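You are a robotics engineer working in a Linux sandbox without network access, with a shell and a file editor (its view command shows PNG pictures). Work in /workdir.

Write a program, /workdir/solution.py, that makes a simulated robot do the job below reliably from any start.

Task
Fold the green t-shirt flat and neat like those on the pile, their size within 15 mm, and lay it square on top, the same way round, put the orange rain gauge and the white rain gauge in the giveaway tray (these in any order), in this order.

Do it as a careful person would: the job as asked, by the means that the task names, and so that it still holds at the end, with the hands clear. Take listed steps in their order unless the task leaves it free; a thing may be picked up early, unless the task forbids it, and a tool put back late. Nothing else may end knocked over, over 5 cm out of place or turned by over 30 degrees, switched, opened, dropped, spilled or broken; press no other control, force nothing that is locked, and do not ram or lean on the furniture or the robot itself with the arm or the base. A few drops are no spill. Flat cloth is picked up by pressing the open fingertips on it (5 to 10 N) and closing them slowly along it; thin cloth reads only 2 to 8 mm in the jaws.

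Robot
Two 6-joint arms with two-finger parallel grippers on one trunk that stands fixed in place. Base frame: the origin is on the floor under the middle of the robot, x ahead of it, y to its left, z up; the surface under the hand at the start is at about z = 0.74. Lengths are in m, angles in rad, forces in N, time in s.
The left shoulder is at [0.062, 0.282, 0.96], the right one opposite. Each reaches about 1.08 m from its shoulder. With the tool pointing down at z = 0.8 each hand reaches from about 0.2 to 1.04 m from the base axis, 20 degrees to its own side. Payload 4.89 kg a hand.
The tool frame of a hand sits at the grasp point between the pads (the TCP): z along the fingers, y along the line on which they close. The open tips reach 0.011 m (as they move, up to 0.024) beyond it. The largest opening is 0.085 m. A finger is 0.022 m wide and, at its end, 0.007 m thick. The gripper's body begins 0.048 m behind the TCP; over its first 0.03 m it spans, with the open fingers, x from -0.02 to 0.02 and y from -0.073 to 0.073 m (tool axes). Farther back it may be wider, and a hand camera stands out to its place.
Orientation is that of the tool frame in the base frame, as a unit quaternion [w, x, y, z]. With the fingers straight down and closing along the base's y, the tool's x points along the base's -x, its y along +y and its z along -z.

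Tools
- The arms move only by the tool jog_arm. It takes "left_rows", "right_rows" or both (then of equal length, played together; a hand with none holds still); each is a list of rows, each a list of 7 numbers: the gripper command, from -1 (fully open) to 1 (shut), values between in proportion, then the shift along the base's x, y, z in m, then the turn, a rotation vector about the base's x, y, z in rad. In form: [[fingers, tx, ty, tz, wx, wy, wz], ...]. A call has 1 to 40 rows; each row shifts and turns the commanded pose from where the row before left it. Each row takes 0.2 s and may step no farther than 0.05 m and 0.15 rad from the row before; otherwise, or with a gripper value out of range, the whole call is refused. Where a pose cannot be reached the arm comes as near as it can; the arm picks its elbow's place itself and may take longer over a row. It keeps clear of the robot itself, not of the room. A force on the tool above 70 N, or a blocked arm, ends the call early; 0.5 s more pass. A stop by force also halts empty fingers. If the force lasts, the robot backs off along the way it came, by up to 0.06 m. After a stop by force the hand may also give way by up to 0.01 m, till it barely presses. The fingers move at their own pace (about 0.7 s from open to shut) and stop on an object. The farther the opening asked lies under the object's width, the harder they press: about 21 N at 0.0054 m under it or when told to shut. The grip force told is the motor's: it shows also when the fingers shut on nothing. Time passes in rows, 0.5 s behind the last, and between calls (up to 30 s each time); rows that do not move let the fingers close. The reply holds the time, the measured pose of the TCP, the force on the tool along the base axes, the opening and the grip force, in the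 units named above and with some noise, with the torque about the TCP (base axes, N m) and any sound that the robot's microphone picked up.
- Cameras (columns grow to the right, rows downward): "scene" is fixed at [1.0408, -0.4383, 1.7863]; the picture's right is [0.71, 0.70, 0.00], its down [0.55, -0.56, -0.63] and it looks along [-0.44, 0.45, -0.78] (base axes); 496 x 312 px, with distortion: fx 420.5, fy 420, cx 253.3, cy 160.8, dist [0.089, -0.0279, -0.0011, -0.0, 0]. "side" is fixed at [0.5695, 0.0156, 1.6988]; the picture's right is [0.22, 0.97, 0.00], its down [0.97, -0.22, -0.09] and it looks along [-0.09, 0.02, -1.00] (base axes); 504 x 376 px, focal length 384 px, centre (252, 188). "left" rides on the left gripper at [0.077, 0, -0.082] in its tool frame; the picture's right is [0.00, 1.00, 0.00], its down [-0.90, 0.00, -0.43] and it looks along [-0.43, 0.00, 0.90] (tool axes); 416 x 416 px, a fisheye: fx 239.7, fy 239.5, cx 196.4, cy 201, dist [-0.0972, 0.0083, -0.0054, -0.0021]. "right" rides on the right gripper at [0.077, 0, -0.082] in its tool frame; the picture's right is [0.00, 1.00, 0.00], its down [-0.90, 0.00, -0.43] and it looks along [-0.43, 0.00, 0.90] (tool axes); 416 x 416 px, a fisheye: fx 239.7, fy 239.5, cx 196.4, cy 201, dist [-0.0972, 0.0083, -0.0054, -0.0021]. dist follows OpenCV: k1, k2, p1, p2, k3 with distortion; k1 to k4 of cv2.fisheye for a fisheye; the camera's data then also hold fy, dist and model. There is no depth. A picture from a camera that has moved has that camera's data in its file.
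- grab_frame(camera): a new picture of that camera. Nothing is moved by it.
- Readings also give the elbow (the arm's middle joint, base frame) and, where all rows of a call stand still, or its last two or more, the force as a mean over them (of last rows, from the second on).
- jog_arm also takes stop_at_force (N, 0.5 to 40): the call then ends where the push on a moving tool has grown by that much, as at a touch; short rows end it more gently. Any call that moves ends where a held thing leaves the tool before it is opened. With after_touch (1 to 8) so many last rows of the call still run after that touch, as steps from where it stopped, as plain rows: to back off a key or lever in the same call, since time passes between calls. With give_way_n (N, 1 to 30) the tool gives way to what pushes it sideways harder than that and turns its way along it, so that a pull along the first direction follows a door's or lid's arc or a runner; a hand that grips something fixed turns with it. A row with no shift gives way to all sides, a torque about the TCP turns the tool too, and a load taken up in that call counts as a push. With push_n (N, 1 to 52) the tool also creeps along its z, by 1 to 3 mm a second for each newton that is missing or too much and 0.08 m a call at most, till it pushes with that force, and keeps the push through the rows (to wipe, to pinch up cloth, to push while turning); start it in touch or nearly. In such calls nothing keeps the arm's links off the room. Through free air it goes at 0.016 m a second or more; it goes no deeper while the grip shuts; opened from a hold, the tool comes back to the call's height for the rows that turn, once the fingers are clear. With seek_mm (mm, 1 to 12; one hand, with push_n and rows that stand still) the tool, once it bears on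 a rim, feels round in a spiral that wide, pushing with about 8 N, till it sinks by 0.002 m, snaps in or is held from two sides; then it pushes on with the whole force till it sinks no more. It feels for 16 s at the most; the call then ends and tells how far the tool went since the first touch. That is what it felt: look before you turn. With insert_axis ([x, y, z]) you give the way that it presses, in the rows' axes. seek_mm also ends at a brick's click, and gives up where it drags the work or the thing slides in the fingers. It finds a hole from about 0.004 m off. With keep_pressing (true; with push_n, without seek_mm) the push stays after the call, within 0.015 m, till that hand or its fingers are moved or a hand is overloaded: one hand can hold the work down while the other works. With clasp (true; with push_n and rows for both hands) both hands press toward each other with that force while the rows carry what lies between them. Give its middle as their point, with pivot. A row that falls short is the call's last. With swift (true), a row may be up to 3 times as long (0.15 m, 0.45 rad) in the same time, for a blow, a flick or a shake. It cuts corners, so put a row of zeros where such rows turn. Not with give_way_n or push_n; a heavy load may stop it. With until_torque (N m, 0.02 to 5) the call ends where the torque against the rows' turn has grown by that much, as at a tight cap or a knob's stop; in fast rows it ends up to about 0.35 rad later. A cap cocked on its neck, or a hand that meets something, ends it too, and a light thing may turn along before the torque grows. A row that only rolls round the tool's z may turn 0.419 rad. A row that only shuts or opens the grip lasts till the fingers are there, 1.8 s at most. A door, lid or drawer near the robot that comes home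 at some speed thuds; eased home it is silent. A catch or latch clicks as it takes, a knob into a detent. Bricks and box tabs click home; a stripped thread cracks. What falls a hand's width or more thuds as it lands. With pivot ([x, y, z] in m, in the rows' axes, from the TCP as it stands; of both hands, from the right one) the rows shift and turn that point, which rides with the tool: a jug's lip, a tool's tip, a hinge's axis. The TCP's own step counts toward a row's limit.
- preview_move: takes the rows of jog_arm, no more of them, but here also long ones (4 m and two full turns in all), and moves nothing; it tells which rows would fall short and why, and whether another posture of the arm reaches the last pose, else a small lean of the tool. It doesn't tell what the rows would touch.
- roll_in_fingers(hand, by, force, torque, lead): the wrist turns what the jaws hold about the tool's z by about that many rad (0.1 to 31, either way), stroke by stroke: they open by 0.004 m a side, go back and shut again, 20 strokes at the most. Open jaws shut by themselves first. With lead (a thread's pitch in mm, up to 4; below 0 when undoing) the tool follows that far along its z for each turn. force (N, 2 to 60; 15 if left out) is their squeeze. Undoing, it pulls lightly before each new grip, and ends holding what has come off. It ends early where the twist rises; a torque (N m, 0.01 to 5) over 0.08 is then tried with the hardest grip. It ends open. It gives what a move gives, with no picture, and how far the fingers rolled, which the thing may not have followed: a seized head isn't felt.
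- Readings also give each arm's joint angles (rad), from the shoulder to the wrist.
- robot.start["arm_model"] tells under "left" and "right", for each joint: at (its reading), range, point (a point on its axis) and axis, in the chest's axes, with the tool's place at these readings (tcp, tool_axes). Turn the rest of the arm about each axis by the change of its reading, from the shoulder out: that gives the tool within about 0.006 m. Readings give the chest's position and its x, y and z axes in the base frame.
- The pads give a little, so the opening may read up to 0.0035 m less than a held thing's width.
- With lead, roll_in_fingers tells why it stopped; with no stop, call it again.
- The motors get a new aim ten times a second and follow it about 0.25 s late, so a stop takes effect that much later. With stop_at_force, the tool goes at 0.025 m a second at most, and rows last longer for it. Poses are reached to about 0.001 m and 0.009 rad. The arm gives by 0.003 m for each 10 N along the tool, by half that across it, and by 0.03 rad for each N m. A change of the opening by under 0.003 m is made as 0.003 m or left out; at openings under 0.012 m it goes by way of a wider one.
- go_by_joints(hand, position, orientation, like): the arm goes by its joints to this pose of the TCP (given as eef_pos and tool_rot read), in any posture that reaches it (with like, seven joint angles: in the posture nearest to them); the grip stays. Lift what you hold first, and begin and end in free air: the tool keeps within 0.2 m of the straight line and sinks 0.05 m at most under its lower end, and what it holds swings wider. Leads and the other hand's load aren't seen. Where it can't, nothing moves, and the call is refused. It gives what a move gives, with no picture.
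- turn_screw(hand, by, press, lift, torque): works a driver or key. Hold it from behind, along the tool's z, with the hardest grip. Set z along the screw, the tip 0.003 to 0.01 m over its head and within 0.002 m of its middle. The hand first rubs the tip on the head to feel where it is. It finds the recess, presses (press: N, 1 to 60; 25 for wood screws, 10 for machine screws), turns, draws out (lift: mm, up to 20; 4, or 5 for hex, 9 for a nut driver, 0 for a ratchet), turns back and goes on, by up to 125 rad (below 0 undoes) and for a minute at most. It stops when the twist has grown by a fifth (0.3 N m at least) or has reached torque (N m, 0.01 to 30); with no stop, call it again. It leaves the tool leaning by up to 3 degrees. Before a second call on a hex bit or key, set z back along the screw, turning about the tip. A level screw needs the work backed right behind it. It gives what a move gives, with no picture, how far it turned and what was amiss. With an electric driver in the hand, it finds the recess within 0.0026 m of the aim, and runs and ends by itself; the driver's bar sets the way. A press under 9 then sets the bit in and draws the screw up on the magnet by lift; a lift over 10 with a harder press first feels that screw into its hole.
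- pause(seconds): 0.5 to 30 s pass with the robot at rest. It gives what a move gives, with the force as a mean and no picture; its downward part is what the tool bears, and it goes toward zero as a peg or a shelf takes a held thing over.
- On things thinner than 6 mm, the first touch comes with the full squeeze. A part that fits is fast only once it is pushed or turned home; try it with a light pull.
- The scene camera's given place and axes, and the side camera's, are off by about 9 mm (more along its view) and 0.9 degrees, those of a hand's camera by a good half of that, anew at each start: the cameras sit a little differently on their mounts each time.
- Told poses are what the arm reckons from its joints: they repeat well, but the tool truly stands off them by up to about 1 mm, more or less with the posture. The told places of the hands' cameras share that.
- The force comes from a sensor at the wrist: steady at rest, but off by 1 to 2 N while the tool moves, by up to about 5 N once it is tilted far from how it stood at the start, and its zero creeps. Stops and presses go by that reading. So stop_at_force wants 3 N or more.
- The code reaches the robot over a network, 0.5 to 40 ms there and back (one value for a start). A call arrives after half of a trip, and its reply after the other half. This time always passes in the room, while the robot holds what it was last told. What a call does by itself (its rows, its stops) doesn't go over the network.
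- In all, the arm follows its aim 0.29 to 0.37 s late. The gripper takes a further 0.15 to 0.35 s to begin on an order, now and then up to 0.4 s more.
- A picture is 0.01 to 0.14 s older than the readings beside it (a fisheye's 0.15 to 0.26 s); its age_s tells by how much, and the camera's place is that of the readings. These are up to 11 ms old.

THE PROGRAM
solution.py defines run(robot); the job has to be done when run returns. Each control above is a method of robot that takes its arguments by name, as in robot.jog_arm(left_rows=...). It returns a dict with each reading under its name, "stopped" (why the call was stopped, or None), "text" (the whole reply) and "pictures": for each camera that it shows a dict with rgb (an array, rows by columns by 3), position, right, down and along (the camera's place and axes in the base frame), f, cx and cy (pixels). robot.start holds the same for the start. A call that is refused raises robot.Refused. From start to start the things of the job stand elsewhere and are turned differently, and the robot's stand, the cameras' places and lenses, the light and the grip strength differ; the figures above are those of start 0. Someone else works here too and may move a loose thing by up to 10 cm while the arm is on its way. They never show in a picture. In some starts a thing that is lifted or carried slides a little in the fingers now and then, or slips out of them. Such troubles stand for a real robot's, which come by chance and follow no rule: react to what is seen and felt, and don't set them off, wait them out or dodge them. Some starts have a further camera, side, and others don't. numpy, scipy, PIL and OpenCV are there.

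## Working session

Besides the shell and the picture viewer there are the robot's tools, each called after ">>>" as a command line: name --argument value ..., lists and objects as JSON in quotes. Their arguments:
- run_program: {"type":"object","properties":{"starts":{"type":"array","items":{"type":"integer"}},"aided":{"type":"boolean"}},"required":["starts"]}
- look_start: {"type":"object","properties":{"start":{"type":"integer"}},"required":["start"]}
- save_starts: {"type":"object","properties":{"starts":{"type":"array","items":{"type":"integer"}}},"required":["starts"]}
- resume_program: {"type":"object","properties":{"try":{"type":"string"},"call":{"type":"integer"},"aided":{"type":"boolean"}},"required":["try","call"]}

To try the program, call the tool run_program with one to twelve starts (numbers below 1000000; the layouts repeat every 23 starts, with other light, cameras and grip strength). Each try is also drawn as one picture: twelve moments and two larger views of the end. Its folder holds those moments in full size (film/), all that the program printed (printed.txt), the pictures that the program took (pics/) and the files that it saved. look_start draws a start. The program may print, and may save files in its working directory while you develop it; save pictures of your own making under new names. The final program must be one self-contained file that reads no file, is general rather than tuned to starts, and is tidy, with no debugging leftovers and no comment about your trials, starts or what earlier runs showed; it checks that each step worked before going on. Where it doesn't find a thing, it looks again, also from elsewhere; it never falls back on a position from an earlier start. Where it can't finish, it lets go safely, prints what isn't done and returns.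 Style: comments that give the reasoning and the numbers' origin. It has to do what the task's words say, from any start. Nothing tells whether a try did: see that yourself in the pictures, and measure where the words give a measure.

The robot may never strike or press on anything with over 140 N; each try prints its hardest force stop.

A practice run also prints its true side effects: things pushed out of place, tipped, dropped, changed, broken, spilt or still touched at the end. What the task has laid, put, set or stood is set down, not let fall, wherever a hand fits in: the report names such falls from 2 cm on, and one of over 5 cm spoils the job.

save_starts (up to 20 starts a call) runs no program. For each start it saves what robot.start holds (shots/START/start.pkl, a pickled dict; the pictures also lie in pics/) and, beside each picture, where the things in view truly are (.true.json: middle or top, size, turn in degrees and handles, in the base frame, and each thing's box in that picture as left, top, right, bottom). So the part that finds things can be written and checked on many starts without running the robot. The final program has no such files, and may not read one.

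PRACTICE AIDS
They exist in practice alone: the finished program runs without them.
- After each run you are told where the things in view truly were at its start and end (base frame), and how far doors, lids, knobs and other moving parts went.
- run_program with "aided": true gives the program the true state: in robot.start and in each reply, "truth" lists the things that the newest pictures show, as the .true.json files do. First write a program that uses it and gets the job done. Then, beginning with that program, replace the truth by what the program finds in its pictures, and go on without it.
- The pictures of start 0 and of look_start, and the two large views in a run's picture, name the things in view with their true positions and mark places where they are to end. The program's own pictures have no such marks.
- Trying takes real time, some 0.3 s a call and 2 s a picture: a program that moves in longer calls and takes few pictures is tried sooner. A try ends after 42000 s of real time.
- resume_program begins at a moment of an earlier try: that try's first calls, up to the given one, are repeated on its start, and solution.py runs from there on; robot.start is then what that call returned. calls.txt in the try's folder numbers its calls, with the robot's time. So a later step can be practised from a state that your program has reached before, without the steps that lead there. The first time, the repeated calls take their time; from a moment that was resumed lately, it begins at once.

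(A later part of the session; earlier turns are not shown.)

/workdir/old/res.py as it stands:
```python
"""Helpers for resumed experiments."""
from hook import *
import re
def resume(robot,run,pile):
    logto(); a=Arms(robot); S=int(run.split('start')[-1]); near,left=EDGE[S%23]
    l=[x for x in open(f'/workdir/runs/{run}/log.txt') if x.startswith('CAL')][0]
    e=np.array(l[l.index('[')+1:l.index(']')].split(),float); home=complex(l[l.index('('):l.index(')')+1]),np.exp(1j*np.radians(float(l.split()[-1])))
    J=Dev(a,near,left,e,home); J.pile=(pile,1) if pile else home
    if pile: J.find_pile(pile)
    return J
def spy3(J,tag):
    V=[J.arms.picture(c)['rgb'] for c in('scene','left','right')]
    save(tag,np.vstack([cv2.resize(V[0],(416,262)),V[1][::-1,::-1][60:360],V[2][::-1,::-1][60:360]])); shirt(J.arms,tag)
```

```bash
cd /workdir && cat src/a_kinematics.py src/b_pictures.py
```

```text
"""Fold the green t-shirt, lay it on the pile, then stand both rain gauges in the giveaway tray.

Spreading and folding the shirt takes two hands and most of the table that both can reach. So the gauges and
the tray are first set aside, and the pile is slid into the hands' common reach; tray and pile go back to
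their places afterwards. Everything is found with the hand cameras. Places on the table are complex numbers
x + iy in the base frame, and ways (directions) are complex numbers of size 1.
"""
import re
from contextlib import suppress
from functools import lru_cache
from itertools import cycle, product

import cv2
import numpy as np
from scipy import ndimage
from scipy.optimize import least_squares
from scipy.spatial import cKDTree
from scipy.spatial.distance import cdist
from scipy.spatial.transform import Rotation

HANDS = ("left", "right")
SIDE = {"left": 1.0, "right": -1.0}
UP = np.array([0.0, 0.0, 1.0])
TABLE = 0.74


class Setback(Exception):
    """A step did not work out; the caller lets go, looks again and goes on from what it sees."""


def cx(xy):
    return xy[..., 0] + 1j * xy[..., 1]


def vec(z):
    return np.stack([np.real(z), np.imag(z)], -1)


def xyz(point, z):
    return np.stack(np.broadcast_arrays(np.real(point), np.imag(point), z), -1).astype(float)


def direction(z):
    return z / (abs(z) + 1e-12)


def turned(angle):
    return np.exp(1j * angle)


def wrap(angle):
    return (angle + np.pi) % (2 * np.pi) - np.pi


# ---------------------------------------------------------------------------------------------------------
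# Tool poses, reach and clearance

# The arms' geometry and joint ranges, as in robot.start["arm_model"]; the shoulder's range is cut where the
# elbow would meet the mast behind it.
BASE = {h: np.array([0.06, 0.42 * SIDE[h], 0.96]) for h in HANDS}
UPPER_ARM, FOREARM, WRIST_OFFSET, WRIST_LINK, TOOL_LENGTH = 0.425, 0.392, 0.134, 0.1, 0.242
JOINT_LOW = np.array([-2.967, -0.9, 0.035, -1.152, -2.967, -3.054])
JOINT_HIGH = np.array([2.967, 1.955, 2.862, 4.765, 2.967, 3.054])
FINGERS_DOWN = Rotation.from_quat([0, 1, 0, 0])
MAX_OPENING = 0.085
TIPS, OPEN_TIPS = 0.023, 0.011  # how far the nearly shut and the open fingers end beyond the TCP

# An arm is covered by rows of balls between its points (first, last, count, radius): fingers, palm, the hand's
# body, camera, two wrist links, forearm and upper arm. The robot's own guard halts an arm when these balls are
# about 0.01 from each other or from the beam that carries the arms, as preview_move tells.
HAND_POINTS = [[0, 0, 0], [0, 0, -0.04], [0, -0.035, -0.07], [0, 0.035, -0.07], [0, 0, -0.11], [0.077, 0, -0.1]]
BALL_ROWS = ((0, 1, 3, 0.034), (2, 3, 3, 0.03), (4, 6, 7, 0.042), (5, 5, 1, 0.025), (6, 7, 5, 0.05), (7, 8, 5, 0.05),
             (8, 9, 12, 0.05), (10, 11, 9, 0.09))
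BALL_WEIGHTS = np.vstack([np.linspace(*np.eye(12)[[first, last]], count) for first, last, count, _ in BALL_ROWS])
BALL_RADII = np.concatenate([[radius] * count for *_, count, radius in BALL_ROWS])
HAND_BALLS, UPPER_ARM_BALLS = slice(19), slice(-9, None)
BEAM = np.array([[0.12, y, 0.77, 0.045] for y in np.linspace(-0.52, 0.52, 41)])
CLEARANCE = 0.028


def pose(point, z, yaw=0.0, lean=0j):
    """A tool pose as six numbers: place, yaw (not wrapped; at 0 the fingers close along y), and the lean,
    which is the way toward which the fingers point times their angle from straight down."""
    return np.array([point.real, point.imag, z, yaw, lean.real, lean.imag], float)


def rotation_of(p):
    return Rotation.from_rotvec([p[5], -p[4], 0]) * Rotation.from_euler("z", p[3]) * FINGERS_DOWN


def shifted(p, by=0j, dz=0.0):
    return p + pose(by, dz)


def advanced(p, distance):
    """The pose moved along its fingers."""
    step = rotation_of(p).apply(distance * UP)
    return shifted(p, cx(step), step[2])


def outward(hand, point):
    """Heading of the arm's plane when its tool is over a point."""
    ray = point - cx(BASE[hand])
    return np.angle(ray) + SIDE[hand] * np.arcsin(WRIST_OFFSET / max(abs(ray), 0.2))


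def posture(hand, p):
    """Joint angles and the places of elbow, wrist and wrist end with the elbow up, or None if out of reach."""
    side, axes = SIDE[hand], rotation_of(p).as_matrix()
    end = p[:3] - TOOL_LENGTH * axes[:, 2] - BASE[hand]
    if abs(cx(end)) < WRIST_OFFSET + 0.02:
        return None
    pan = np.angle(cx(end)) + side * np.arcsin(WRIST_OFFSET / abs(cx(end)))
    out, across = np.array([[np.cos(pan), np.sin(pan), 0], [-np.sin(pan), np.cos(pan), 0]])
    link = (axes[:, 2] @ out) * UP - axes[2, 2] * out
    link /= np.linalg.norm(link) + 1e-12
    wrist = end - WRIST_LINK * link
    r, z = wrist @ out, wrist[2]
    cosine = (r * r + z * z - UPPER_ARM ** 2 - FOREARM ** 2) / (2 * UPPER_ARM * FOREARM)
    if abs(cosine) > 1:
        return None
    bend = np.arccos(cosine)
    lift = np.arctan2(r, z) - np.arctan2(FOREARM * np.sin(bend), UPPER_ARM + FOREARM * cosine)
    pitch = (lift + bend + np.arctan2(link[2], link @ out) + 1.35) % (2 * np.pi) - 1.35
    swing = wrap(np.pi / 2 + side * np.arcsin(np.clip(axes[:, 2] @ across, -1, 1)))
    roll = side * np.arctan2(-axes[:, 1] @ link, -axes[:, 0] @ link)
    elbow = UPPER_ARM * (np.sin(lift) * out + np.cos(lift) * UP)
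    return np.array([-side * pan, lift, bend, pitch, swing, roll]), BASE[hand] + np.array([elbow, r * out + z * UP, end])


def limbs(hand, p):
    """Middles and radii of the balls that cover the arm."""
    joints, (elbow, wrist, end) = posture(hand, p)
    inward = -SIDE[hand] * WRIST_OFFSET * xyz(1j * turned(-SIDE[hand] * joints[0]), 0)
    points = np.vstack([p[:3] + rotation_of(p).apply(HAND_POINTS), end, wrist + inward, wrist, elbow, elbow + inward,
                        BASE[hand] + inward])
    return np.c_[BALL_WEIGHTS @ points, BALL_RADII]


def gap(first, second):
    return np.min(cdist(first[:, :3], second[:, :3]) - first[:, 3:] - second[:, 3])


def reachable(hand, p, bend=0.3):
    """In reach with the elbow still bent, off the joints' stops, without the wrist rolling over, and with the hand
    clear of its own upper arm and of the beam."""
    found = posture(hand, p)
    if found is None or abs(p[3] - outward(hand, cx(p))) > 3.2:
        return False
    joints = found[0]
    if joints[2] < bend or np.any(joints < JOINT_LOW + 0.06) or np.any(joints > JOINT_HIGH - 0.06):
        return False
    balls = limbs(hand, p)
    return bool(gap(balls[HAND_BALLS], np.vstack([balls[UPPER_ARM_BALLS], BEAM])) > 0.02)


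def leaned(hand, point, z, yaw=0.0, lean=0j, beyond=0.0):
    """The pose that the arm reaches with the least further lean (outward, or inward near its base), or None.
    The place is that of the point which lies `beyond` the TCP."""
    way = turned(outward(hand, point)) * np.sign(abs(point - cx(BASE[hand])) - 0.5)
    for more in np.arange(0, 1.3, 0.05):
        p = advanced(pose(point, z, yaw, lean + more * way), -beyond)
        if reachable(hand, p):
            return p
    return None


def nearly_over(hand, point, z):
    """The pose over a point, or as little nearer to the arm's base as the reach demands."""
    inward = direction(cx(BASE[hand]) - point)
    poses = (leaned(hand, point + distance * inward, z) for distance in np.arange(0, 0.5, 0.02))
    return next((p for p in poses if p is not None), None)


def least_gap(path, checks=8):
    """The least distance between the arms on straight moves along a path of pose pairs."""
    least = 1.0
    for a, b in zip(path, path[1:]):
        for k in np.arange(1, checks + 1) / checks:
            between = {h: a[h] + k * (b[h] - a[h]) for h in HANDS}
            if all(posture(h, p) for h, p in between.items()):
                least = min(least, gap(*[limbs(h, between[h]) for h in HANDS]))
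    return least


def in_reach(*steps):
    return all(p is not None for step in steps for p in step.values())


def pinch_options(hand, point, closing, surface, turn, shift):
    """Costs and poses for pinching cloth. The tool leans only about the line on which the fingers close,
    so both tips bear on the cloth; where that is not enough, that line swivels."""
    options = []
    for swivel in (0, 0.4, -0.4, 0.8, -0.8, 1.2, -1.2, 1.57):
        for half_turns in (-1, 0, 1):
            yaw = wrap(np.angle(closing) - np.pi / 2 + swivel) + half_turns * np.pi
            twist = max(abs(yaw - outward(hand, point)), abs(yaw + turn - outward(hand, point + shift)))
            for lean in (0, 0.17, -0.17, 0.34, -0.34, 0.5, -0.5, 0.65, -0.65) if twist < 2.8 else ():
                # A leaning tip, 0.022 wide, meets the cloth with its corner.
                tips = pose(point, surface - 0.0005 + 0.008 * abs(np.sin(lean)), yaw, lean * turned(yaw))
                options.append((abs(swivel) + 0.8 * abs(lean) + 0.1 * twist, advanced(tips, 0.001 - TIPS)))
    return sorted(options, key=lambda option: option[0])


def plan_pinch(targets, surface=TABLE, turn=0.0, shift=0j, standing=None):
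    """The cheapest poses for one or two hands that are in reach and clear of each other, or None.
    targets holds (point, closing way) by hand; the wrists keep room for the turn and shift to come;
    standing is the pose of a hand that stays."""
    options = {h: pinch_options(h, *targets[h], surface, turn, shift) if h in targets else [(0, standing)]
               for h in HANDS}

    @lru_cache(None)
    def balls(hand, k):
        """The arm at the pinch and on its way down to it."""
        low = options[hand][k][1]
        high = shifted(low, dz=0.08 * (hand in targets))
        fits = reachable(hand, low) and reachable(hand, high, 0.15) if hand in targets else posture(hand, low)
        return fits and (limbs(hand, low), limbs(hand, high))

    costs = np.add.outer(*[[option[0] for option in options[h]] for h in HANDS])
    for i, j in zip(*np.unravel_index(np.argsort(costs, axis=None, kind="stable"), costs.shape)):
        left, right = balls("left", i), balls("right", j)
        if left and right and min(map(gap, left, right)) > CLEARANCE:
            return {h: options[h][k][1] for h, k in zip(HANDS, (i, j)) if h in targets}
    return None


def turn_between(first, last):
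    """The turn from one line between the hands to another, the way round that does not cross the arms."""
    return np.angle(last / 1j) - np.angle(first / 1j)


class Hold:
    """Cloth pinched by both hands: the middle between the fingertips and the line from the right to the left.
    Hands that hold a fold keep the lean with which they took it; at loose corners they need not."""

    def __init__(self, poses, corners=False):
        self.poses = {h: pose(cx(p), p[2], p[3]) for h, p in poses.items()} if corners else poses
        left, right = (cx(advanced(poses[h], TIPS)) for h in HANDS)
        self.middle, self.line = (left + right) / 2, left - right

    def at(self, middle, line, z, tilt=0.0, lean=0j):
        """Poses with the fingertips at the ends of line, the left ones lower by tilt. The tools turn along with
        the cloth, and each wrist leans out to its own side if the arms come too near. A pose that cannot be is None."""
        turn = turn_between(self.line, line)
        leans = {h: cx(p[4:]) * turned(turn) + lean for h, p in self.poses.items()}
        # Leaning by over 0.75 near the table would bring the hand's camera down on it.
        leans = {h: lean * 0.75 / max(abs(lean), 0.75) for h, lean in leans.items()}
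        best, most = dict.fromkeys(HANDS), CLEARANCE - 0.012
        for apart in sorted(product((0, 0.12, 0.24, 0.36), repeat=2), key=sum):
            poses = {h: leaned(h, middle + SIDE[h] * line / 2, z - SIDE[h] * tilt / 2, p[3] + turn,
                               leans[h] - 1j * SIDE[h] * apart[h == "right"], TIPS)
                     for h, p in self.poses.items()}
            room = gap(*[limbs(h, poses[h]) for h in HANDS]) if in_reach(poses) else 0
            if room > most:
                best, most = poses, room
            if room == 0 or room > CLEARANCE + 0.005:
                break
        return best

    def nearest(self, way, middle, *args, **options):
        """That middle, or as little farther that way as the hands need to be there with some reach to spare."""
        middles = middle + way * np.arange(0, 0.23, 0.01)
        return next((m for m in middles if in_reach(self.at(m - 0.01 * way, *args, **options))), middle)

    def swung(self, first, last, tilt=0.0):
        """Steps from one (middle, line, height) to another along which the hands keep their distance."""
        (a, line, low), (b, end, high) = first, last
        turn = turn_between(line, end)
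        shares = np.linspace(0, 1, 2 + int(abs(turn) / 0.35 + (abs(b - a) + abs(high - low)) / 0.25))[1:]
        return [self.at(a + k * (b - a), line * abs(end / line) ** k * turned(k * turn), low + k * (high - low), k * tilt)
                for k in shares]
# ---------------------------------------------------------------------------------------------------------
# Pictures

AXES = ("right", "down", "along")


def project(cam, points):
    """Pixels of points in a hand camera (cv2.fisheye's model); the lens shows about 1 rad round its axis."""
    x, y, z = ((points - cam["position"]) @ cam[axis] for axis in AXES)
    r, k = np.hypot(x, y) + 1e-12, cam["dist"]
    t = np.arctan2(r, z)
    scale = t * np.polyval([k[3], k[2], k[1], k[0], 1], t * t) / r
    pixels = np.stack([cam["cx"] + cam["f"] * x * scale, cam["cy"] + cam["fy"] * y * scale], -1)
    return np.where(t[..., None] < 1.0, pixels, -9)


def colours(cam, points, z):
    """The picture's colours at a table of points at one height; black where they are out of view."""
    pixels = project(cam, xyz(points, z)).astype(np.float32)
    return cv2.remap(cam["rgb"], pixels[..., 0], pixels[..., 1], cv2.INTER_LINEAR).astype(np.float32)


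def remounted(cam, error):
    """The camera shifted and turned by an error that is given along its own axes."""
    axes = np.array([cam[k] for k in AXES]).T
    true_axes = axes @ Rotation.from_rotvec(error[3:]).as_matrix()
    return {**cam, "position": cam["position"] + axes @ error[:3], **dict(zip(AXES, true_axes.T))}


def fit_mount(sightings, guess):
    """A hand camera's mount error, a mark's place and the misfit in pixels, from the mark's pixels in many poses.
    The weights are 0.3 px of noise and the mount's stated tolerance of 5 mm and half a degree."""
    def misfit(x):
        pixels = [project(remounted(cam, x[:6]), x[6:]) - pixel for cam, pixel in sightings]
        return np.concatenate([np.ravel(pixels) / 0.3, x[:3] / 0.005, x[3:6] / 0.009])
    fit = least_squares(misfit, np.r_[np.zeros(6), guess], loss="soft_l1", f_scale=2, x_scale=0.01)
    return fit.x[:6], fit.x[6:], 0.3 * np.sqrt(np.mean(fit.fun[:-6] ** 2))


class Grid:
    """A level raster between two corners, drawn as the robot sees it: ahead is up, left is left."""

    def __init__(self, low, high, step):
        self.corner, self.step = high, step
        rows, columns = np.indices(np.round(vec(high - low) / step).astype(int))
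        self.points = self.place(rows, columns)

    def place(self, rows, columns):
        return self.corner - self.step * (rows + 1j * columns)

    def index(self, points):
        return np.moveaxis(vec(self.corner - points), -1, 0) / self.step


def around(point, radius, step):
    return Grid(point - radius * (1 + 1j), point + radius * (1 + 1j), step)


def inside(points, middle, way, size):
    """Which points lie in a rectangle whose size is its length along way + i * its width."""
    off = (points - middle) / way
    return (np.abs(off.real) < size.real / 2) & (np.abs(off.imag) < size.imag / 2)


def least_box(points, way):
    """Middle, way (of its four, the nearest to the given one) and size of the least rectangle round points."""
    turn = turned(np.radians(cv2.minAreaRect((vec(points) * 1e3).astype(np.float32))[2]))
    turn *= 1j ** np.round(np.angle(way / turn) / (np.pi / 2))
    points = points / turn
    low, high = complex(points.real.min(), points.imag.min()), complex(points.real.max(), points.imag.max())
    return turn * (low + high) / 2, turn, high - low


def chroma(view):
    """Shares of red, green and blue, which shadows hardly change."""
    view = cv2.GaussianBlur(view, (0, 0), 0.8) + 3
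    return np.moveaxis(view / view.sum(-1, keepdims=True), -1, 0)


def blobs(mask, least):
    """The connected parts of a mask that have at least so many cells, largest first."""
    labels, _ = ndimage.label(mask)
    sizes = np.bincount(labels.ravel())[1:]
    return [labels == k + 1 for k in np.argsort(-sizes) if sizes[k] >= least]


def brightness_steps(cam, line, way, distances):
    """How the brightness jumps across a line in the table's plane that is shifted that way by each distance."""
    light = np.log(colours(cam, line + way * distances[:, None], TABLE).mean(-1) + 20)
    return np.median(ndimage.gaussian_filter1d(light, 1.5, axis=0, order=1), axis=1)


# The gauges are tubes, 0.04 wide at the mouth, on dark feet 0.048 wide.
GAUGES = ("orange", "white")
GAUGE_HEIGHT, FOOT_TOP = 0.095, 0.004
TRAY_SIZE, TRAY_RIM = 0.16 + 0.13j, TABLE + 0.04


def gauge_scores(cam, colour, places):
    """How much each place looks like that gauge standing on the table, as the least of four log contrasts. The white
    tube has the table's colour, but both show a lighter tube, a dark mouth and the front of a dark foot, which is
    grey unlike the tray's blue wall."""
    places = places[:, None]
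    arc = direction(cx(cam["position"]) - places) * turned(np.linspace(-1.3, 1.3, 9))
    foot = colours(cam, places + 0.0205 * arc, TABLE + FOOT_TOP) + 10
    grey, foot = 1.1 - 1.3 * np.abs(np.log(foot[..., 2] / foot[..., 0])).mean(1), foot.max(-1)
    ground = colours(cam, places + 0.03 * arc, TABLE).max(-1) + 10
    base, wall = (colours(cam, places + 0.018 * arc[:, 3:6], TABLE + height) + 10 for height in (0.025, 0.06))
    mouth = colours(cam, places + 0.011 * turned(np.arange(6) * np.pi / 3), TABLE + GAUGE_HEIGHT) + 10
    ring = np.sort(np.log(ground / foot), 1)[:, :6].mean(1)
    tube = np.log(np.minimum(wall.max(-1).min(1), 1.15 * base.max(-1).mean(1)) / foot.mean(1)) + 0.1
    hollow = np.log(ground.mean(1) / mouth.min(-1).mean(1)) + 0.2
    red, green_, blue = np.log(wall.mean(1)).T
    orange = red - blue > 0.35
    tinted = orange if colour == "orange" else ~orange & (np.abs(red - green_) < 0.2)
    return np.min([ring, tube, hollow, grey], 0) * tinted


def find_gauge(cam, colour, places):
    """The gauge's place, to a millimetre, from among places a few millimetres apart; None if it does not show.
    A gauge in plain view scores 0.6 and more; other things seldom reach 0.5."""
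    for _ in range(2):
        places = places.ravel()
        scores = gauge_scores(cam, colour, places)
        place = places[(scores >= scores.max() - 0.1) & (np.abs(places - places[np.argmax(scores)]) < 0.008)].mean()
        places = around(place, 0.008, 0.001).points
    return place if scores.max() > 0.52 else None


def rim_chroma(cam, grid):
    """Chroma at the height of the tray's rim. The table fills most of the view, so it serves as white."""
    view = colours(cam, grid.points, TRAY_RIM)
    return chroma(view / np.median(view[view.sum(-1) > 0], axis=0) * 150)


def find_tray(cam, grid):
    """Middle and long way of the blue rectangle that is nearest to the tray's rim in size, or None."""
    red, green_, blue = rim_chroma(cam, grid)
    best, tolerance = None, 0.05
    for mask in blobs((blue > 0.43) & (green_ > red + 0.035), 0.008 / grid.step ** 2):
        for way in (1, 1j):
            middle, way, size = least_box(grid.points[mask], way)
            if abs(size - TRAY_SIZE) < tolerance:
                best, tolerance = (middle, way), abs(size - TRAY_SIZE)
    return best


def tray_load(cam, middle, way):
    """Points on each gauge that is in the tray; from right above they are patches on its blue floor."""
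    grid = around(middle, 0.2, 0.002)
    red, _, blue = rim_chroma(cam, grid)
    within, orange = inside(grid.points, middle, way, TRAY_SIZE - 0.012 - 0.012j), red > blue + 0.15
    masks = ndimage.binary_fill_holes(orange), (blue < 0.4) & ~ndimage.binary_dilation(orange, iterations=3)
    patches = [blobs(ndimage.binary_opening(mask & within, iterations=3), 0.0007 / grid.step ** 2) for mask in masks]
    return {colour: grid.points[found[0]] for colour, found in zip(GAUGES, patches) if found}


def green(view):
    red, green_, blue = np.moveaxis(view, -1, 0)
    return (green_ > 1.5 * blue + 4) & (green_ > 1.05 * red)


def drops(grid, view):
    """Middle and way to the collar of each dark drop that is printed on green cloth; its point shows the way."""
    cloth, blue, found = green(view), chroma(view)[2], []
    if cloth.any():
        ink = ndimage.binary_fill_holes(cloth) & (blue > 0.5 * (np.median(blue[cloth]) + 0.45))
        for mask in blobs(ink, 0.0012 / grid.step ** 2):
            middle = grid.points[mask].mean()
            points = grid.points[mask] - middle
            axis = direction(np.sqrt(np.sum(points ** 2)))
            found.append((middle, axis * np.sign(np.sum((points / axis).real ** 3))))
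    return found


def find_drop(cam, near, z):
    grid = around(near, 0.13, 0.001)
    return min(drops(grid, colours(cam, grid.points, z)), key=lambda drop: abs(drop[0] - near), default=None)


def cloth_mask(view):
    """Green cloth with its print; the edge lies halfway between the table's colour and the cloth's."""
    sure = green(view)
    if sure.sum() < 50:
        return sure
    tint = cv2.GaussianBlur(view[..., 1] - view[..., 2], (0, 0), 0.8)
    rim = ndimage.binary_dilation(sure, iterations=12) & ~ndimage.binary_dilation(sure, iterations=6)
    edge = tint > 0.5 * (np.median(tint[sure]) + np.median(tint[rim]))
    mask = sure | (edge & ndimage.binary_dilation(sure, iterations=4))
    return ndimage.binary_fill_holes(ndimage.binary_opening(mask))


def resampled(points, step):
    """A closed polygon as points at equal steps."""
    points = np.append(points, points[0])
    run = np.r_[0, np.cumsum(np.abs(np.diff(points)))]
    return np.interp(np.arange(0, run[-1] - step / 2, step), run, points)


# The flat shirt, measured from above: real toward the collar, imaginary to its left, 0 between the collar's points.
HALF_OUTLINE = np.array([-0.019, -0.014 + 0.03j, 0.058j, -0.05 + 0.149j, -0.135 + 0.265j, -0.213 + 0.195j,
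                         -0.197 + 0.167j, -0.478 + 0.168j])
SLEEVE_TIP, HEM_CORNER = HALF_OUTLINE[[4, 7]]
LETTERING, HALF_CHEST = -0.197, 0.178  # the line of letters runs from armpit to armpit
STEP = 0.002
PATTERN = resampled(np.r_[HALF_OUTLINE, HALF_OUTLINE[:0:-1].conj()], STEP)
# Stretches of that outline by distance from the neck: collar with one sleeve, and hem with 0.1 of each seam.
SLEEVE_PIECE, HEM_PIECE = (-0.075, 0.37), (0.63, len(PATTERN) * STEP - 0.63)


def mirrored(point, side):
    return point.real + 1j * side * point.imag


class Shape:
    """Cloth as seen from above: its points, its outline and its print."""

    def __init__(self, grid, view, mask):
        self.grid, self.view, self.points = grid, view, grid.points[mask]
        self.middle, self.area = self.points.mean(), len(self.points) * grid.step ** 2
        contour = max(cv2.findContours(mask.astype(np.uint8), cv2.RETR_EXTERNAL, cv2.CHAIN_APPROX_NONE)[0], key=len)
        columns, rows = ndimage.gaussian_filter1d(contour[:, 0].astype(float), 1.5, axis=0, mode="wrap").T
        self.line = resampled(grid.place(rows, columns), STEP)
        self.drop = next((middle for middle, _ in drops(grid, view) if np.abs(self.points - middle).min() < 0.005), None)
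        # Even a sliver of the drop tells: it is a third bluer than the table, and the cloth is far less blue.
        nearby, blueness = ndimage.binary_dilation(mask, iterations=10), (view[..., 2] + 10) / (view[..., 1] + 10)
        self.shows_print = np.sum(blueness[nearby] > 1.2 * np.median(blueness[nearby & ~mask])) * grid.step ** 2 > 5e-5

    def lettering(self):
        """The middle of the line of small letters under the drop and the way from it to the collar, or None.
        The letters are not resolved, but their line is bluer than the cloth 8 mm above and below it."""
        if self.drop is None:
            return None
        ways, below = turned(np.arange(-np.pi, np.pi, 0.008)), np.arange(0.035, 0.078, 0.001)
        places = self.drop + ways[:, None, None] * (1j * np.linspace(-0.07, 0.07, 48) - below[:, None])
        red, _, blue = chroma(self.view)
        ink = ndimage.map_coordinates(blue - red, self.grid.index(places), order=1)
        ridge = np.clip(ink[:, 8:-8] - np.maximum(ink[:, :-16], ink[:, 16:]), -0.03, 0.15)
        # Each third of the line has to show, so that a fold over part of it is noticed.
        thirds = ridge.reshape(len(ways), -1, 3, 16).mean(-1)
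        i, j = np.unravel_index(np.argmax(thirds.sum(-1)), thirds.shape[:2])
        return (self.drop - ways[i] * below[j + 8], ways[i]) if thirds[i, j].min() > 0.02 else None

    def notch(self, near):
        """The sharpest inward corner of the outline within 3 cm of a point, or None if it bends under 30 degrees."""
        bend = np.angle((self.line - np.roll(self.line, 7)) / (np.roll(self.line, -7) - self.line))
        bend[np.abs(self.line - near) > 0.03] = 0
        return self.line[np.argmax(bend)] if bend.max() > 0.5 else None

    def match(self, piece, side=1):
        """Misfit, origin and way of the pattern with that piece laid on the stretch of the outline that fits best."""
        first, last = sorted(int(round(side * end / STEP)) for end in piece)
        part = PATTERN[np.arange(first, last) % len(PATTERN)]
        windows = self.line[(np.arange(len(self.line))[:, None] + np.arange(len(part))) % len(self.line)]
        middles, shape = windows.mean(1), part - part.mean()
        ways = direction((windows - middles[:, None]) @ shape.conj())
        misfits = np.sqrt(np.mean(np.abs(windows - middles[:, None] - ways[:, None] * shape) ** 2, 1))
        k = np.argmin(misfits)
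        return misfits[k], middles[k] - ways[k] * part.mean(), ways[k]

    def tip(self, way, near=None):
        """The farthest point that way (within 3 cm of near, if given), and the way from it into the cloth."""
        line = self.line if near is None else self.line[np.argsort(np.abs(self.line - near))[:30]]
        tip = line[np.argmax((line / way).real)]
        return tip, direction(self.points[np.abs(self.points - tip) < 0.04].mean() - tip)

    def sleeve_tip(self, sides=(1, -1)):
        """The misfit of the flattest sleeve, its tip and the way from there into the cloth."""
        misfit, origin, way, side = min((self.match(SLEEVE_PIECE, side) + (side,) for side in sides), key=lambda m: m[0])
        return (misfit, *self.tip(way * mirrored(0.1 + 1j, side), origin + way * mirrored(SLEEVE_TIP, side)))

    def reach(self, point, way):
        """How far that way from a point the cloth ends."""
        line = (self.line - point) / way
        return line.real[np.abs(line.imag) < 1.5 * STEP].max(initial=0)

    def edge(self, origin, out, half):
        """The line fitted to the edge that lies outward from origin: its middle, its normal and its largest bow."""
        across = np.linspace(-half, half, 21)
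        depth = np.array([self.reach(origin + 1j * out * a, out) for a in across])
        slope, offset = np.polyfit(across, depth, 1)
        return origin + out * offset, out * turned(-np.arctan(slope)), np.abs(depth - offset - slope * across).max()
```

```bash
cd /workdir && cat src/c_arms.py src/g_run.py dev/hook.py dev/res.py
```

```text
# ---------------------------------------------------------------------------------------------------------
# Moving the arms

ROW_TIME = 0.2
STILL = {"time": 0.4}  # the arm follows 0.37 s late, and a picture is up to 0.26 s old
PLY = 0.0015  # jaws that read less than this are empty


class Arms:
    def __init__(self, robot):
        self.robot, self.state = robot, robot.start
        self.opening = {h: robot.start[h + "_grip_width"] for h in HANDS}
        self.mount = {h: np.zeros(6) for h in HANDS}
        self.holding, self.left_over = set(), ()

    def pose(self, hand):
        w, x, y, z = self.state[hand + "_tool_rot"]
        rotation = Rotation.from_quat([x, y, z, w])
        fingers = rotation.apply(UP)
        lean = np.arccos(np.clip(-fingers[2], -1, 1)) * direction(cx(fingers))
        yaw = -(rotation_of(pose(0j, 0, 0, lean)).inv() * rotation).as_rotvec()[2]
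        joints, place = self.state[hand + "_joint angles"], np.array(self.state[hand + "_eef_pos"])
        near = SIDE[hand] * (joints[6] - joints[0])
        return pose(cx(place), place[2], near + wrap(yaw - near), lean)

    def width(self, hand):
        return self.state[hand + "_grip_width"]

    def play(self, *steps, speed=0.24, **options):
        """Steps are dicts: a pose under a hand's name, an opening under "left_grip" or "right_grip",
        and a "speed" or a least "time". Returns why the arms stopped early, or None."""
        if not in_reach(*steps):
            raise Setback("a pose is out of reach")
        hands = [h for h in HANDS if any(h in step or h + "_grip" in step for step in steps)]
        now, opening = {h: self.pose(h) for h in hands}, self.opening
        rows, asked = {h: [] for h in hands}, []
        stretch = 3 if options.get("swift") else 1
        for number, step in enumerate(steps):
            goal = {h: step.get(h, now[h]) for h in hands}
            opening = {h: step.get(h + "_grip", opening[h]) for h in HANDS}
            pace = min(step.get("speed", speed) * ROW_TIME, 0.049 * stretch)
            count = int(np.ceil(max([1, step.get("time", 0) / ROW_TIME - 1e-6]
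                                    + [np.linalg.norm((goal[h] - now[h])[:3]) / pace for h in hands]
                                    + [np.linalg.norm((goal[h] - now[h])[3:]) / (0.13 * stretch) for h in hands])))
            for h in hands:
                between = np.linspace(now[h], goal[h], count + 1)
                rows[h] += [[np.clip(1 - 2 * opening[h] / MAX_OPENING, -1, 1), *(b - a)[:3],
                             *(rotation_of(b) * rotation_of(a).inv()).as_rotvec()] for a, b in zip(between, between[1:])]
            asked += [(number, opening)] * count
            now = goal
        for first in range(0, len(asked), 40):
            self.state = self.robot.jog_arm(**{h + "_rows": np.array(rows[h][first:first + 40]).tolist() for h in hands},
                                            **options)
            row = re.search(r"row (\d+)", self.state["stopped"] or "")
            number, self.opening = asked[min(first + (int(row.group(1)) if row else 40), len(asked)) - 1]
            if self.state["stopped"]:
                self.left_over = steps[number:]
                return self.state["stopped"]
        # An arm that would meet the other one, or cannot reach, halts without a word.
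        if any(np.linalg.norm((self.pose(h) - now[h])[:3]) > 0.025 for h in hands):
            return "an arm fell short"
        return None

    def move(self, *steps, **options):
        """Play steps to their end. Something that only shifts in the jaws can be reported as lost, so the
        opening decides whether it is."""
        for _ in range(4):
            stopped = self.play(*steps, **options)
            if any(self.width(h) < PLY for h in self.holding):
                raise Setback("the load slipped out of the fingers")
            if not stopped:
                return
            if "left the tool" not in stopped:
                break
            steps = self.left_over
        raise Setback(stopped)

    def touches(self, *steps):
        """Play steps slowly; whether they ended at a touch."""
        return self.play(*steps, stop_at_force=3) is not None

    def travel(self, goals, *then, **grips):
        """Hands go to their goals, together or one after the other, whichever keeps them farthest apart."""
        if not in_reach(goals):
            raise Setback("a pose is out of reach")
        now = {h: self.pose(h) for h in HANDS}
        plans = [[goals]] + [[{h: goals[h]}, goals] for h in goals if len(goals) == 2]
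        steps = max(plans, key=lambda plan: min(least_gap([now] + [{**now, **step} for step in plan]), 0.05))
        self.move(*[{**step, **grips, "speed": 0.55} for step in steps], *then, swift=True)

    def raised(self, hand, dz):
        p = self.pose(hand)
        return leaned(hand, cx(p), p[2] + dz, p[3], cx(p[4:]))

    def picture(self, hand):
        cam = dict(self.robot.grab_frame(camera=hand)["pictures"][hand])
        cam.update({key: np.array(cam[key], float) for key in ("position", *AXES)})
        return remounted(cam, self.mount[hand])

    def view(self, hand, point, z, **others):
        """The picture of a hand whose open fingers aim at a point of the table from about that height."""
        self.travel({hand: leaned(hand, point, TABLE, beyond=z - TABLE), **others}, STILL, **{hand + "_grip": MAX_OPENING})
        return self.picture(hand)

    def calibrate(self, hand, point, z, find):
        """Learn a camera's mount error by looking at one mark from all round. find(cam, point) gives the mark's
        place at height z, or None. Returns the place, or None if the mark did not hold still or was hidden."""
        out, cams = outward(hand, point), []
        # Yaw and lean relative to the arm, the camera's distance, and where in the picture the mark is to lie.
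        for yaw, lean, distance, right, down in (
                (1.7, 0.7, 0.45, 0, 0), (1.7, 0.3, 0.25, 0, -0.4), (0, 0.35, 0.4, 0.6, -0.2), (0, 0.3 + 0.5j, 0.3, 0, -0.2),
                (0, 0.7, 0.35, 0, -0.75), (0, 0.3 - 0.5j, 0.3, 0, -0.2), (0, 0.35, 0.4, -0.6, -0.2),
                (-1.7, 0.3, 0.25, 0, -0.4), (-1.7, 0.7, 0.45, 0, 0)):
            p = pose(point, z, out + yaw, lean * turned(out))
            ray = np.array([-0.43 - 0.9 * down, right, 0.9 - 0.43 * down])
            p[:3] -= rotation_of(p).apply(np.array([0.077, 0, -0.082]) + distance * ray / np.linalg.norm(ray))
            p[2] = max(p[2], TABLE + 0.17)
            if reachable(hand, p):
                # A picture from where the arm has halted serves as well.
                with suppress(Setback):
                    self.travel({hand: p}, STILL)
                cams.append(self.picture(hand))
        error, mark = np.zeros(6), xyz(point, z)
        for _ in range(2):
            seen = [(cam, find(remounted(cam, error), cx(mark))) for cam in cams]
            sightings = [(cam, project(remounted(cam, error), xyz(found, mark[2]))) for cam, found in seen if found]
            if len(sightings) < 5:
                return None
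            error, mark, misfit = fit_mount(sightings, mark)
        if misfit > 1.5:
            return None
        self.mount[hand] = self.mount[hand] + error
        return cx(mark)
# ---------------------------------------------------------------------------------------------------------

def run(robot):
    arms, undone = Arms(robot), []

    def attempt(step):
        try:
            step()
            return True
        except (Setback, robot.Refused) as setback:
            undone.append(str(setback))
            return False

    try:
        table = Table(arms)
        pile = Pile(arms, table)
        shirt = Shirt(arms, table, pile)
        heap = shirt.look(pile.middle + 0.35j)
        arms.travel({"right": table.rest("right")})
        giveaways = Giveaways(arms, table, heap.line)
    except (Setback, robot.Refused) as setback:
        print("Nothing is done:", setback)
        return

    def fold():
        flaw = shirt.fold_onto_pile()
        if flaw:
            undone.append("the shirt is on the pile, but " + flaw)

    folded = attempt(giveaways.set_aside) and attempt(fold)
    if arms.holding:
        attempt(shirt.put_down)
    attempt(pile.push_home)
    attempt(lambda: arms.travel({"right": table.rest("right")}))
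    attempt(giveaways.restore_tray)
    if folded:
        attempt(giveaways.fill_tray)
    else:
        undone.append("the shirt is not on the pile, so the gauges were not put in the tray")
    attempt(lambda: arms.travel({h: table.rest(h) for h in HANDS}))
    print("Not done: " + "; ".join(undone) if undone else "The shirt is on the pile and both gauges are in the tray.")
"""Development wrapper: logs what the program does and sees, beside the truth."""
import sys,os,pickle,traceback,time
import numpy as np, cv2
import prog as P
from prog import *
np.set_printoptions(precision=3,suppress=True,linewidth=220)
G=type('G',(),dict(truth=[],n=0,calls=0,arms=None,opt={},cam=None))
def start_no(): return int(os.getcwd().split('start')[-1].split('_')[0])
def thing(name):
    t=[t for t in G.truth if t['name']==name and 'centre' in t]
    return max(t,key=lambda t:t['centre'][2]) if t else None
def where():
    return '>'.join(f.name for f in traceback.extract_stack() if 'prog.py' in f.filename and f.name not in('run','attempt','fold','play','move','until','<lambda>','<genexpr>','fold_onto_pile'))
def save(tag,rgb):
    G.n+=1; cv2.imwrite('v%02d_%s.png'%(G.n,tag),np.clip(rgb,0,255).astype('u1')[:,:,::-1])
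def c(z): return None if z is None else '%.3f%+.3fj'%(z.real,z.imag)
class Robot:
    def __init__(s,r): s.r=r; s.start=r.start; s.Refused=r.Refused; G.truth=r.start.get('truth',[])
    def jog_arm(s,**k):
        t=time.time(); r=s.r.jog_arm(**k); G.calls+=1
        print('  jog#%d t=%.1f'%(G.calls,r['clock']),where(),'L',np.array(r['left_eef_pos']),'%.4f'%r['left_grip_width'],'R',np.array(r['right_eef_pos']),'%.4f'%r['right_grip_width'],'F %.0f %.0f'%(np.linalg.norm(r['left_wrist_force']),np.linalg.norm(r['right_wrist_force'])),('STOP '+r['stopped'][:150]) if r['stopped'] else '', 'SOUND '+r['text'][r['text'].find('sound')-20:][:80].replace('\n',' ') if 'sound' in r['text'] else '')
        return r
    def grab_frame(s,camera):
        r=s.r.grab_frame(camera=camera); G.calls+=1; G.truth=r.get('truth',[]); return r
def wrap_(cls,name):
    def deco(f):
        o=getattr(cls,name); setattr(cls,name,lambda s,*a,**k:f(o,s,*a,**k))
    return deco
def draw(s,t):
    v=np.clip(s.view,0,255).astype('u1').copy(); px=lambda z:tuple(int(k) for k in s.grid.index(z)[::-1])
    for z in s.line[::4]: v[px(z)[::-1]]=(255,255,0)
    m=s.lettering()
    if m: cv2.line(v,px(m[0]),px(m[0]+0.12*m[1]),(255,0,255),1)
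    if t and 'own_corners' in t:
        for q,n in zip(t['own_corners']+[t['neck']],'ABDCN'): q=px(complex(*q[:2])); cv2.putText(v,n,q,0,0.45,(255,0,0),1); cv2.circle(v,q,2,(255,0,0),-1)
    return v,px
def shirt_truth(tag):
    t=thing('green t-shirt')
    if t: print('SHIRT',tag,'open',t.get('lies_open'),'own',t.get('own_corners'),'neck',t['neck'],'top',t['top_z'])
    return t
@wrap_(Arms,'picture')
def _(o,a,h): G.arms=a; G.cam=o(a,h); return G.cam
@wrap_(Arms,'calibrate')
def _(o,a,h,*x): r=o(a,h,*x); print('CAL',h,c(r),a.mount[h]*1000); return r
@wrap_(Table,'__init__')
def _(o,t,a): o(t,a); G.table=t; print('TABLE',t.near,t.left)
@wrap_(Setback,'__init__')
def _(o,e,*a): print('SETBACK',a,where()); o(e,*a)
@wrap_(Giveaways,'locate_gauge')
def _(o,g,col):
    try: r=o(g,col)
    except Setback: pickle.dump((G.cam,G.truth),open('g%03d.pkl'%G.calls,'wb')); raise
    t=thing(col+' rain gauge'); print('GAUGE',col,c(r),'err',t and c(r-complex(*t['centre'][:2])),t and t['tilt']); return r
@wrap_(Giveaways,'locate_tray')
def _(o,g):
    r=o(g); t=thing('giveaway tray'); print('TRAY',{k:len(v)*4 for k,v in g.load.items()},c(r[0]),'%.2f'%np.angle(r[1]),'err',t and (c(r[0]-complex(*t['centre'][:2])),'%.3f'%(np.angle((r[1]/turned(np.radians(t['yaw'])))**2)/2))); return r
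@wrap_(Pile,'locate')
def _(o,p):
    r=o(p); t=thing('folded green t-shirt'); print('PILE',c(p.middle),'%.3f'%np.angle(p.way),'err',t and (c(p.middle-complex(*t['centre'][:2])),'%.3f'%np.angle(p.way/turned(np.radians(t['yaw']+90)))),'home',p.home and (c(p.home[0]),'%.3f'%np.angle(p.home[1])),'lowest',[(c((complex(*q['centre'][:2])-complex(*t['centre'][:2]))/p.way),q['yaw']-t['yaw']) for q in G.truth if q['name']=='folded green t-shirt' and q.get('centre',[0,0,1])[2]<0.76]); return r
@wrap_(Pile,'slide')
def _(o,p,g,w): print('SLIDE to',c(g),'%.2f'%np.angle(w)); o(p,g,w)
@wrap_(Shirt,'shape')
def _(o,sh,cam):
    tag=where().replace('>look','').split('>')[-1] or 'first'; t=shirt_truth(tag); G.shirt=sh
    try: s=o(sh,cam)
    except Setback: save('none',colours(cam,sh.grid.points,TABLE)); raise
    save(tag,draw(s,t)[0]); pickle.dump((cam,t,sh.grid,(sh.pile.middle,sh.pile.way)),open('c%02d_%s.pkl'%(G.n,tag),'wb')); return s
@wrap_(Shirt,'halved')
def _(o,sh,s):
    r=o(sh,s); m=s.lettering()
    if m:
        fold,out,bow=s.edge(m[0],-m[1],0.11)
        if abs(fold-m[0])<0.1: print('HALF ok' if r else 'HALF no','below %.3f bow %.4f skew %.3f'%(abs(fold-m[0]),bow,np.angle(-out/m[1])),np.array([s.reach(fold+1j*out*a,-out) for a in(-0.1,-0.058,0.058,0.1)]))
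    return r
@wrap_(Shirt,'look')
def _(o,sh,*a):
    if G.arms.state['clock']>G.opt.get('clock',1e9): raise TimeoutError
    return o(sh,*a)
def oblique(a,mid,u,z=0.9,ks=(1,1j,-1j,-1)):
    V=[]; K=[]
    for k in ks:
        n=u*k; out=outward('right',mid); p=pose(mid-0.19*n,z,out+wrap(np.angle(n)-out),0.5*n)
        if reachable('right',p) and reachable('right',shifted(p,dz=0.1)):
            a.move({'right':a.raised('right',0.05)},{'right':shifted(p,dz=0.1)},{'right':p},STILL,speed=0.5,swift=True); K.append(a.picture('right')); V.append(K[-1]['rgb'][::-1,::-1][130:330,50:380])
    if V: save('oblique',np.vstack(V)); pickle.dump((K,mid,u),open('o%02d.pkl'%G.n,'wb'))
    a.move({'right':a.raised('right',0.12)})
def result(pile,tag):
    t=thing('green t-shirt'); p=thing('folded green t-shirt'); g=around(pile.middle,0.19,0.001); v=colours(G.cam,g.points,0.822)
    m,u=(complex(*p['centre'][:2]),turned(np.radians(p['yaw']+90))) if p else (pile.middle,pile.way)
    s=Shape(g,v,blobs(cloth_mask(v),1)[0]); v,px=draw(s,t)
    for q in m+u*np.array([-.122-.1075j,.122-.1075j,.122+.1075j,-.122+.1075j]): cv2.circle(v,px(q),2,(0,0,255),-1)
    if t and 'corners' in t:
        K=(cx(np.array(t['corners']))-m)/u; print('RESULT',tag,'corners',np.round(K,3),'sides',np.round(np.abs(K-np.roll(K,1)),3),'own',np.round((cx(np.array(t['own_corners']+[t['neck']]))-m)/u,3),'top',t['top_z'],'pile seen',bool(p))
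    L=(s.line-m)/u; k=s.lettering(); print('OUTLINE x %.3f %.3f y %.3f %.3f'%(L.real.min(),L.real.max(),L.imag.min(),L.imag.max()),'letters',k and (c((k[0]-m)/u),'%.3f'%np.angle(k[1]/u)),'mark',c(pile.mark[0]))
    save(tag,v); pickle.dump((G.cam,t,p,(pile.middle,pile.way)),open('c%02d_%s.pkl'%(G.n,tag),'wb'))
@wrap_(Shirt,'flaw')
def _(o,sh):
    r=o(sh); print('FLAW',r); result(sh.pile,'laid')
    if G.opt.get('oblique',1): oblique(sh.arms,sh.pile.middle,sh.pile.way)
    return r if G.opt.get('retry') else None
@wrap_(Pile,'push_home')
def _(o,p):
    try: o(p)
    finally:
        if p.mark is not PILE_MARK: result(p,'home')
def go(robot,f=None,**opt):
    G.opt=opt; sys.stdout=open('log.txt','w',buffering=1)
    try: (f or run)(Robot(robot))
    except Exception: print('CRASH',traceback.format_exc())
"""Rebuilds the program's state from an earlier try's log, for resumed experiments."""
import re,glob,pickle
from hook import *
import hook
def state(robot,run,call):
    d='/workdir/runs/'+run; L=open(d+'/log.txt').read(); m=[x for x in re.finditer(r'jog#(\d+)',L) if int(x.group(1))>call]; L=L[:m[0].start()] if m else L
    a=Arms(robot); G.arms=a
    for h,v in re.findall(r'CAL (\w+) \S+ \[(.*)\]',L): a.mount[h]=np.array(v.split(),float)/1000
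    t=Table.__new__(Table); t.arms=a; t.near,t.left=map(float,re.findall(r'TABLE (\S+) (\S+)',L)[0]); t.far=t.near+0.55; t.corner=complex(max(t.near,0.29),t.left)
    p=Pile.__new__(Pile); p.arms,p.table,p.mark=a,t,PILE_MARK; p.slack=dict.fromkeys((1,-1,1j,-1j),0.005)
    Ps=[(complex(m),turned(float(w))) for m,w in re.findall(r'PILE (\S+) (\S+)',L)]; p.middle,p.way=Ps[-1]; p.home=Ps[1] if 'SLIDE' in L else None
    sh=Shirt(a,t,p); n=len(re.findall(r'^SHIRT',L,re.M))
    if n: sh.seen=sh.shape(pickle.load(open(glob.glob(d+'/c%02d_*.pkl'%n)[0],'rb'))[0])
    return a,t,p,sh
def snap(a,tag,cams=('scene','side')):
    for k in cams:
        try: r=a.robot.grab_frame(k)
        except Exception: continue
        save(tag+'_'+k,r['pictures'][k]['rgb'])
    shirt_truth(tag)
```

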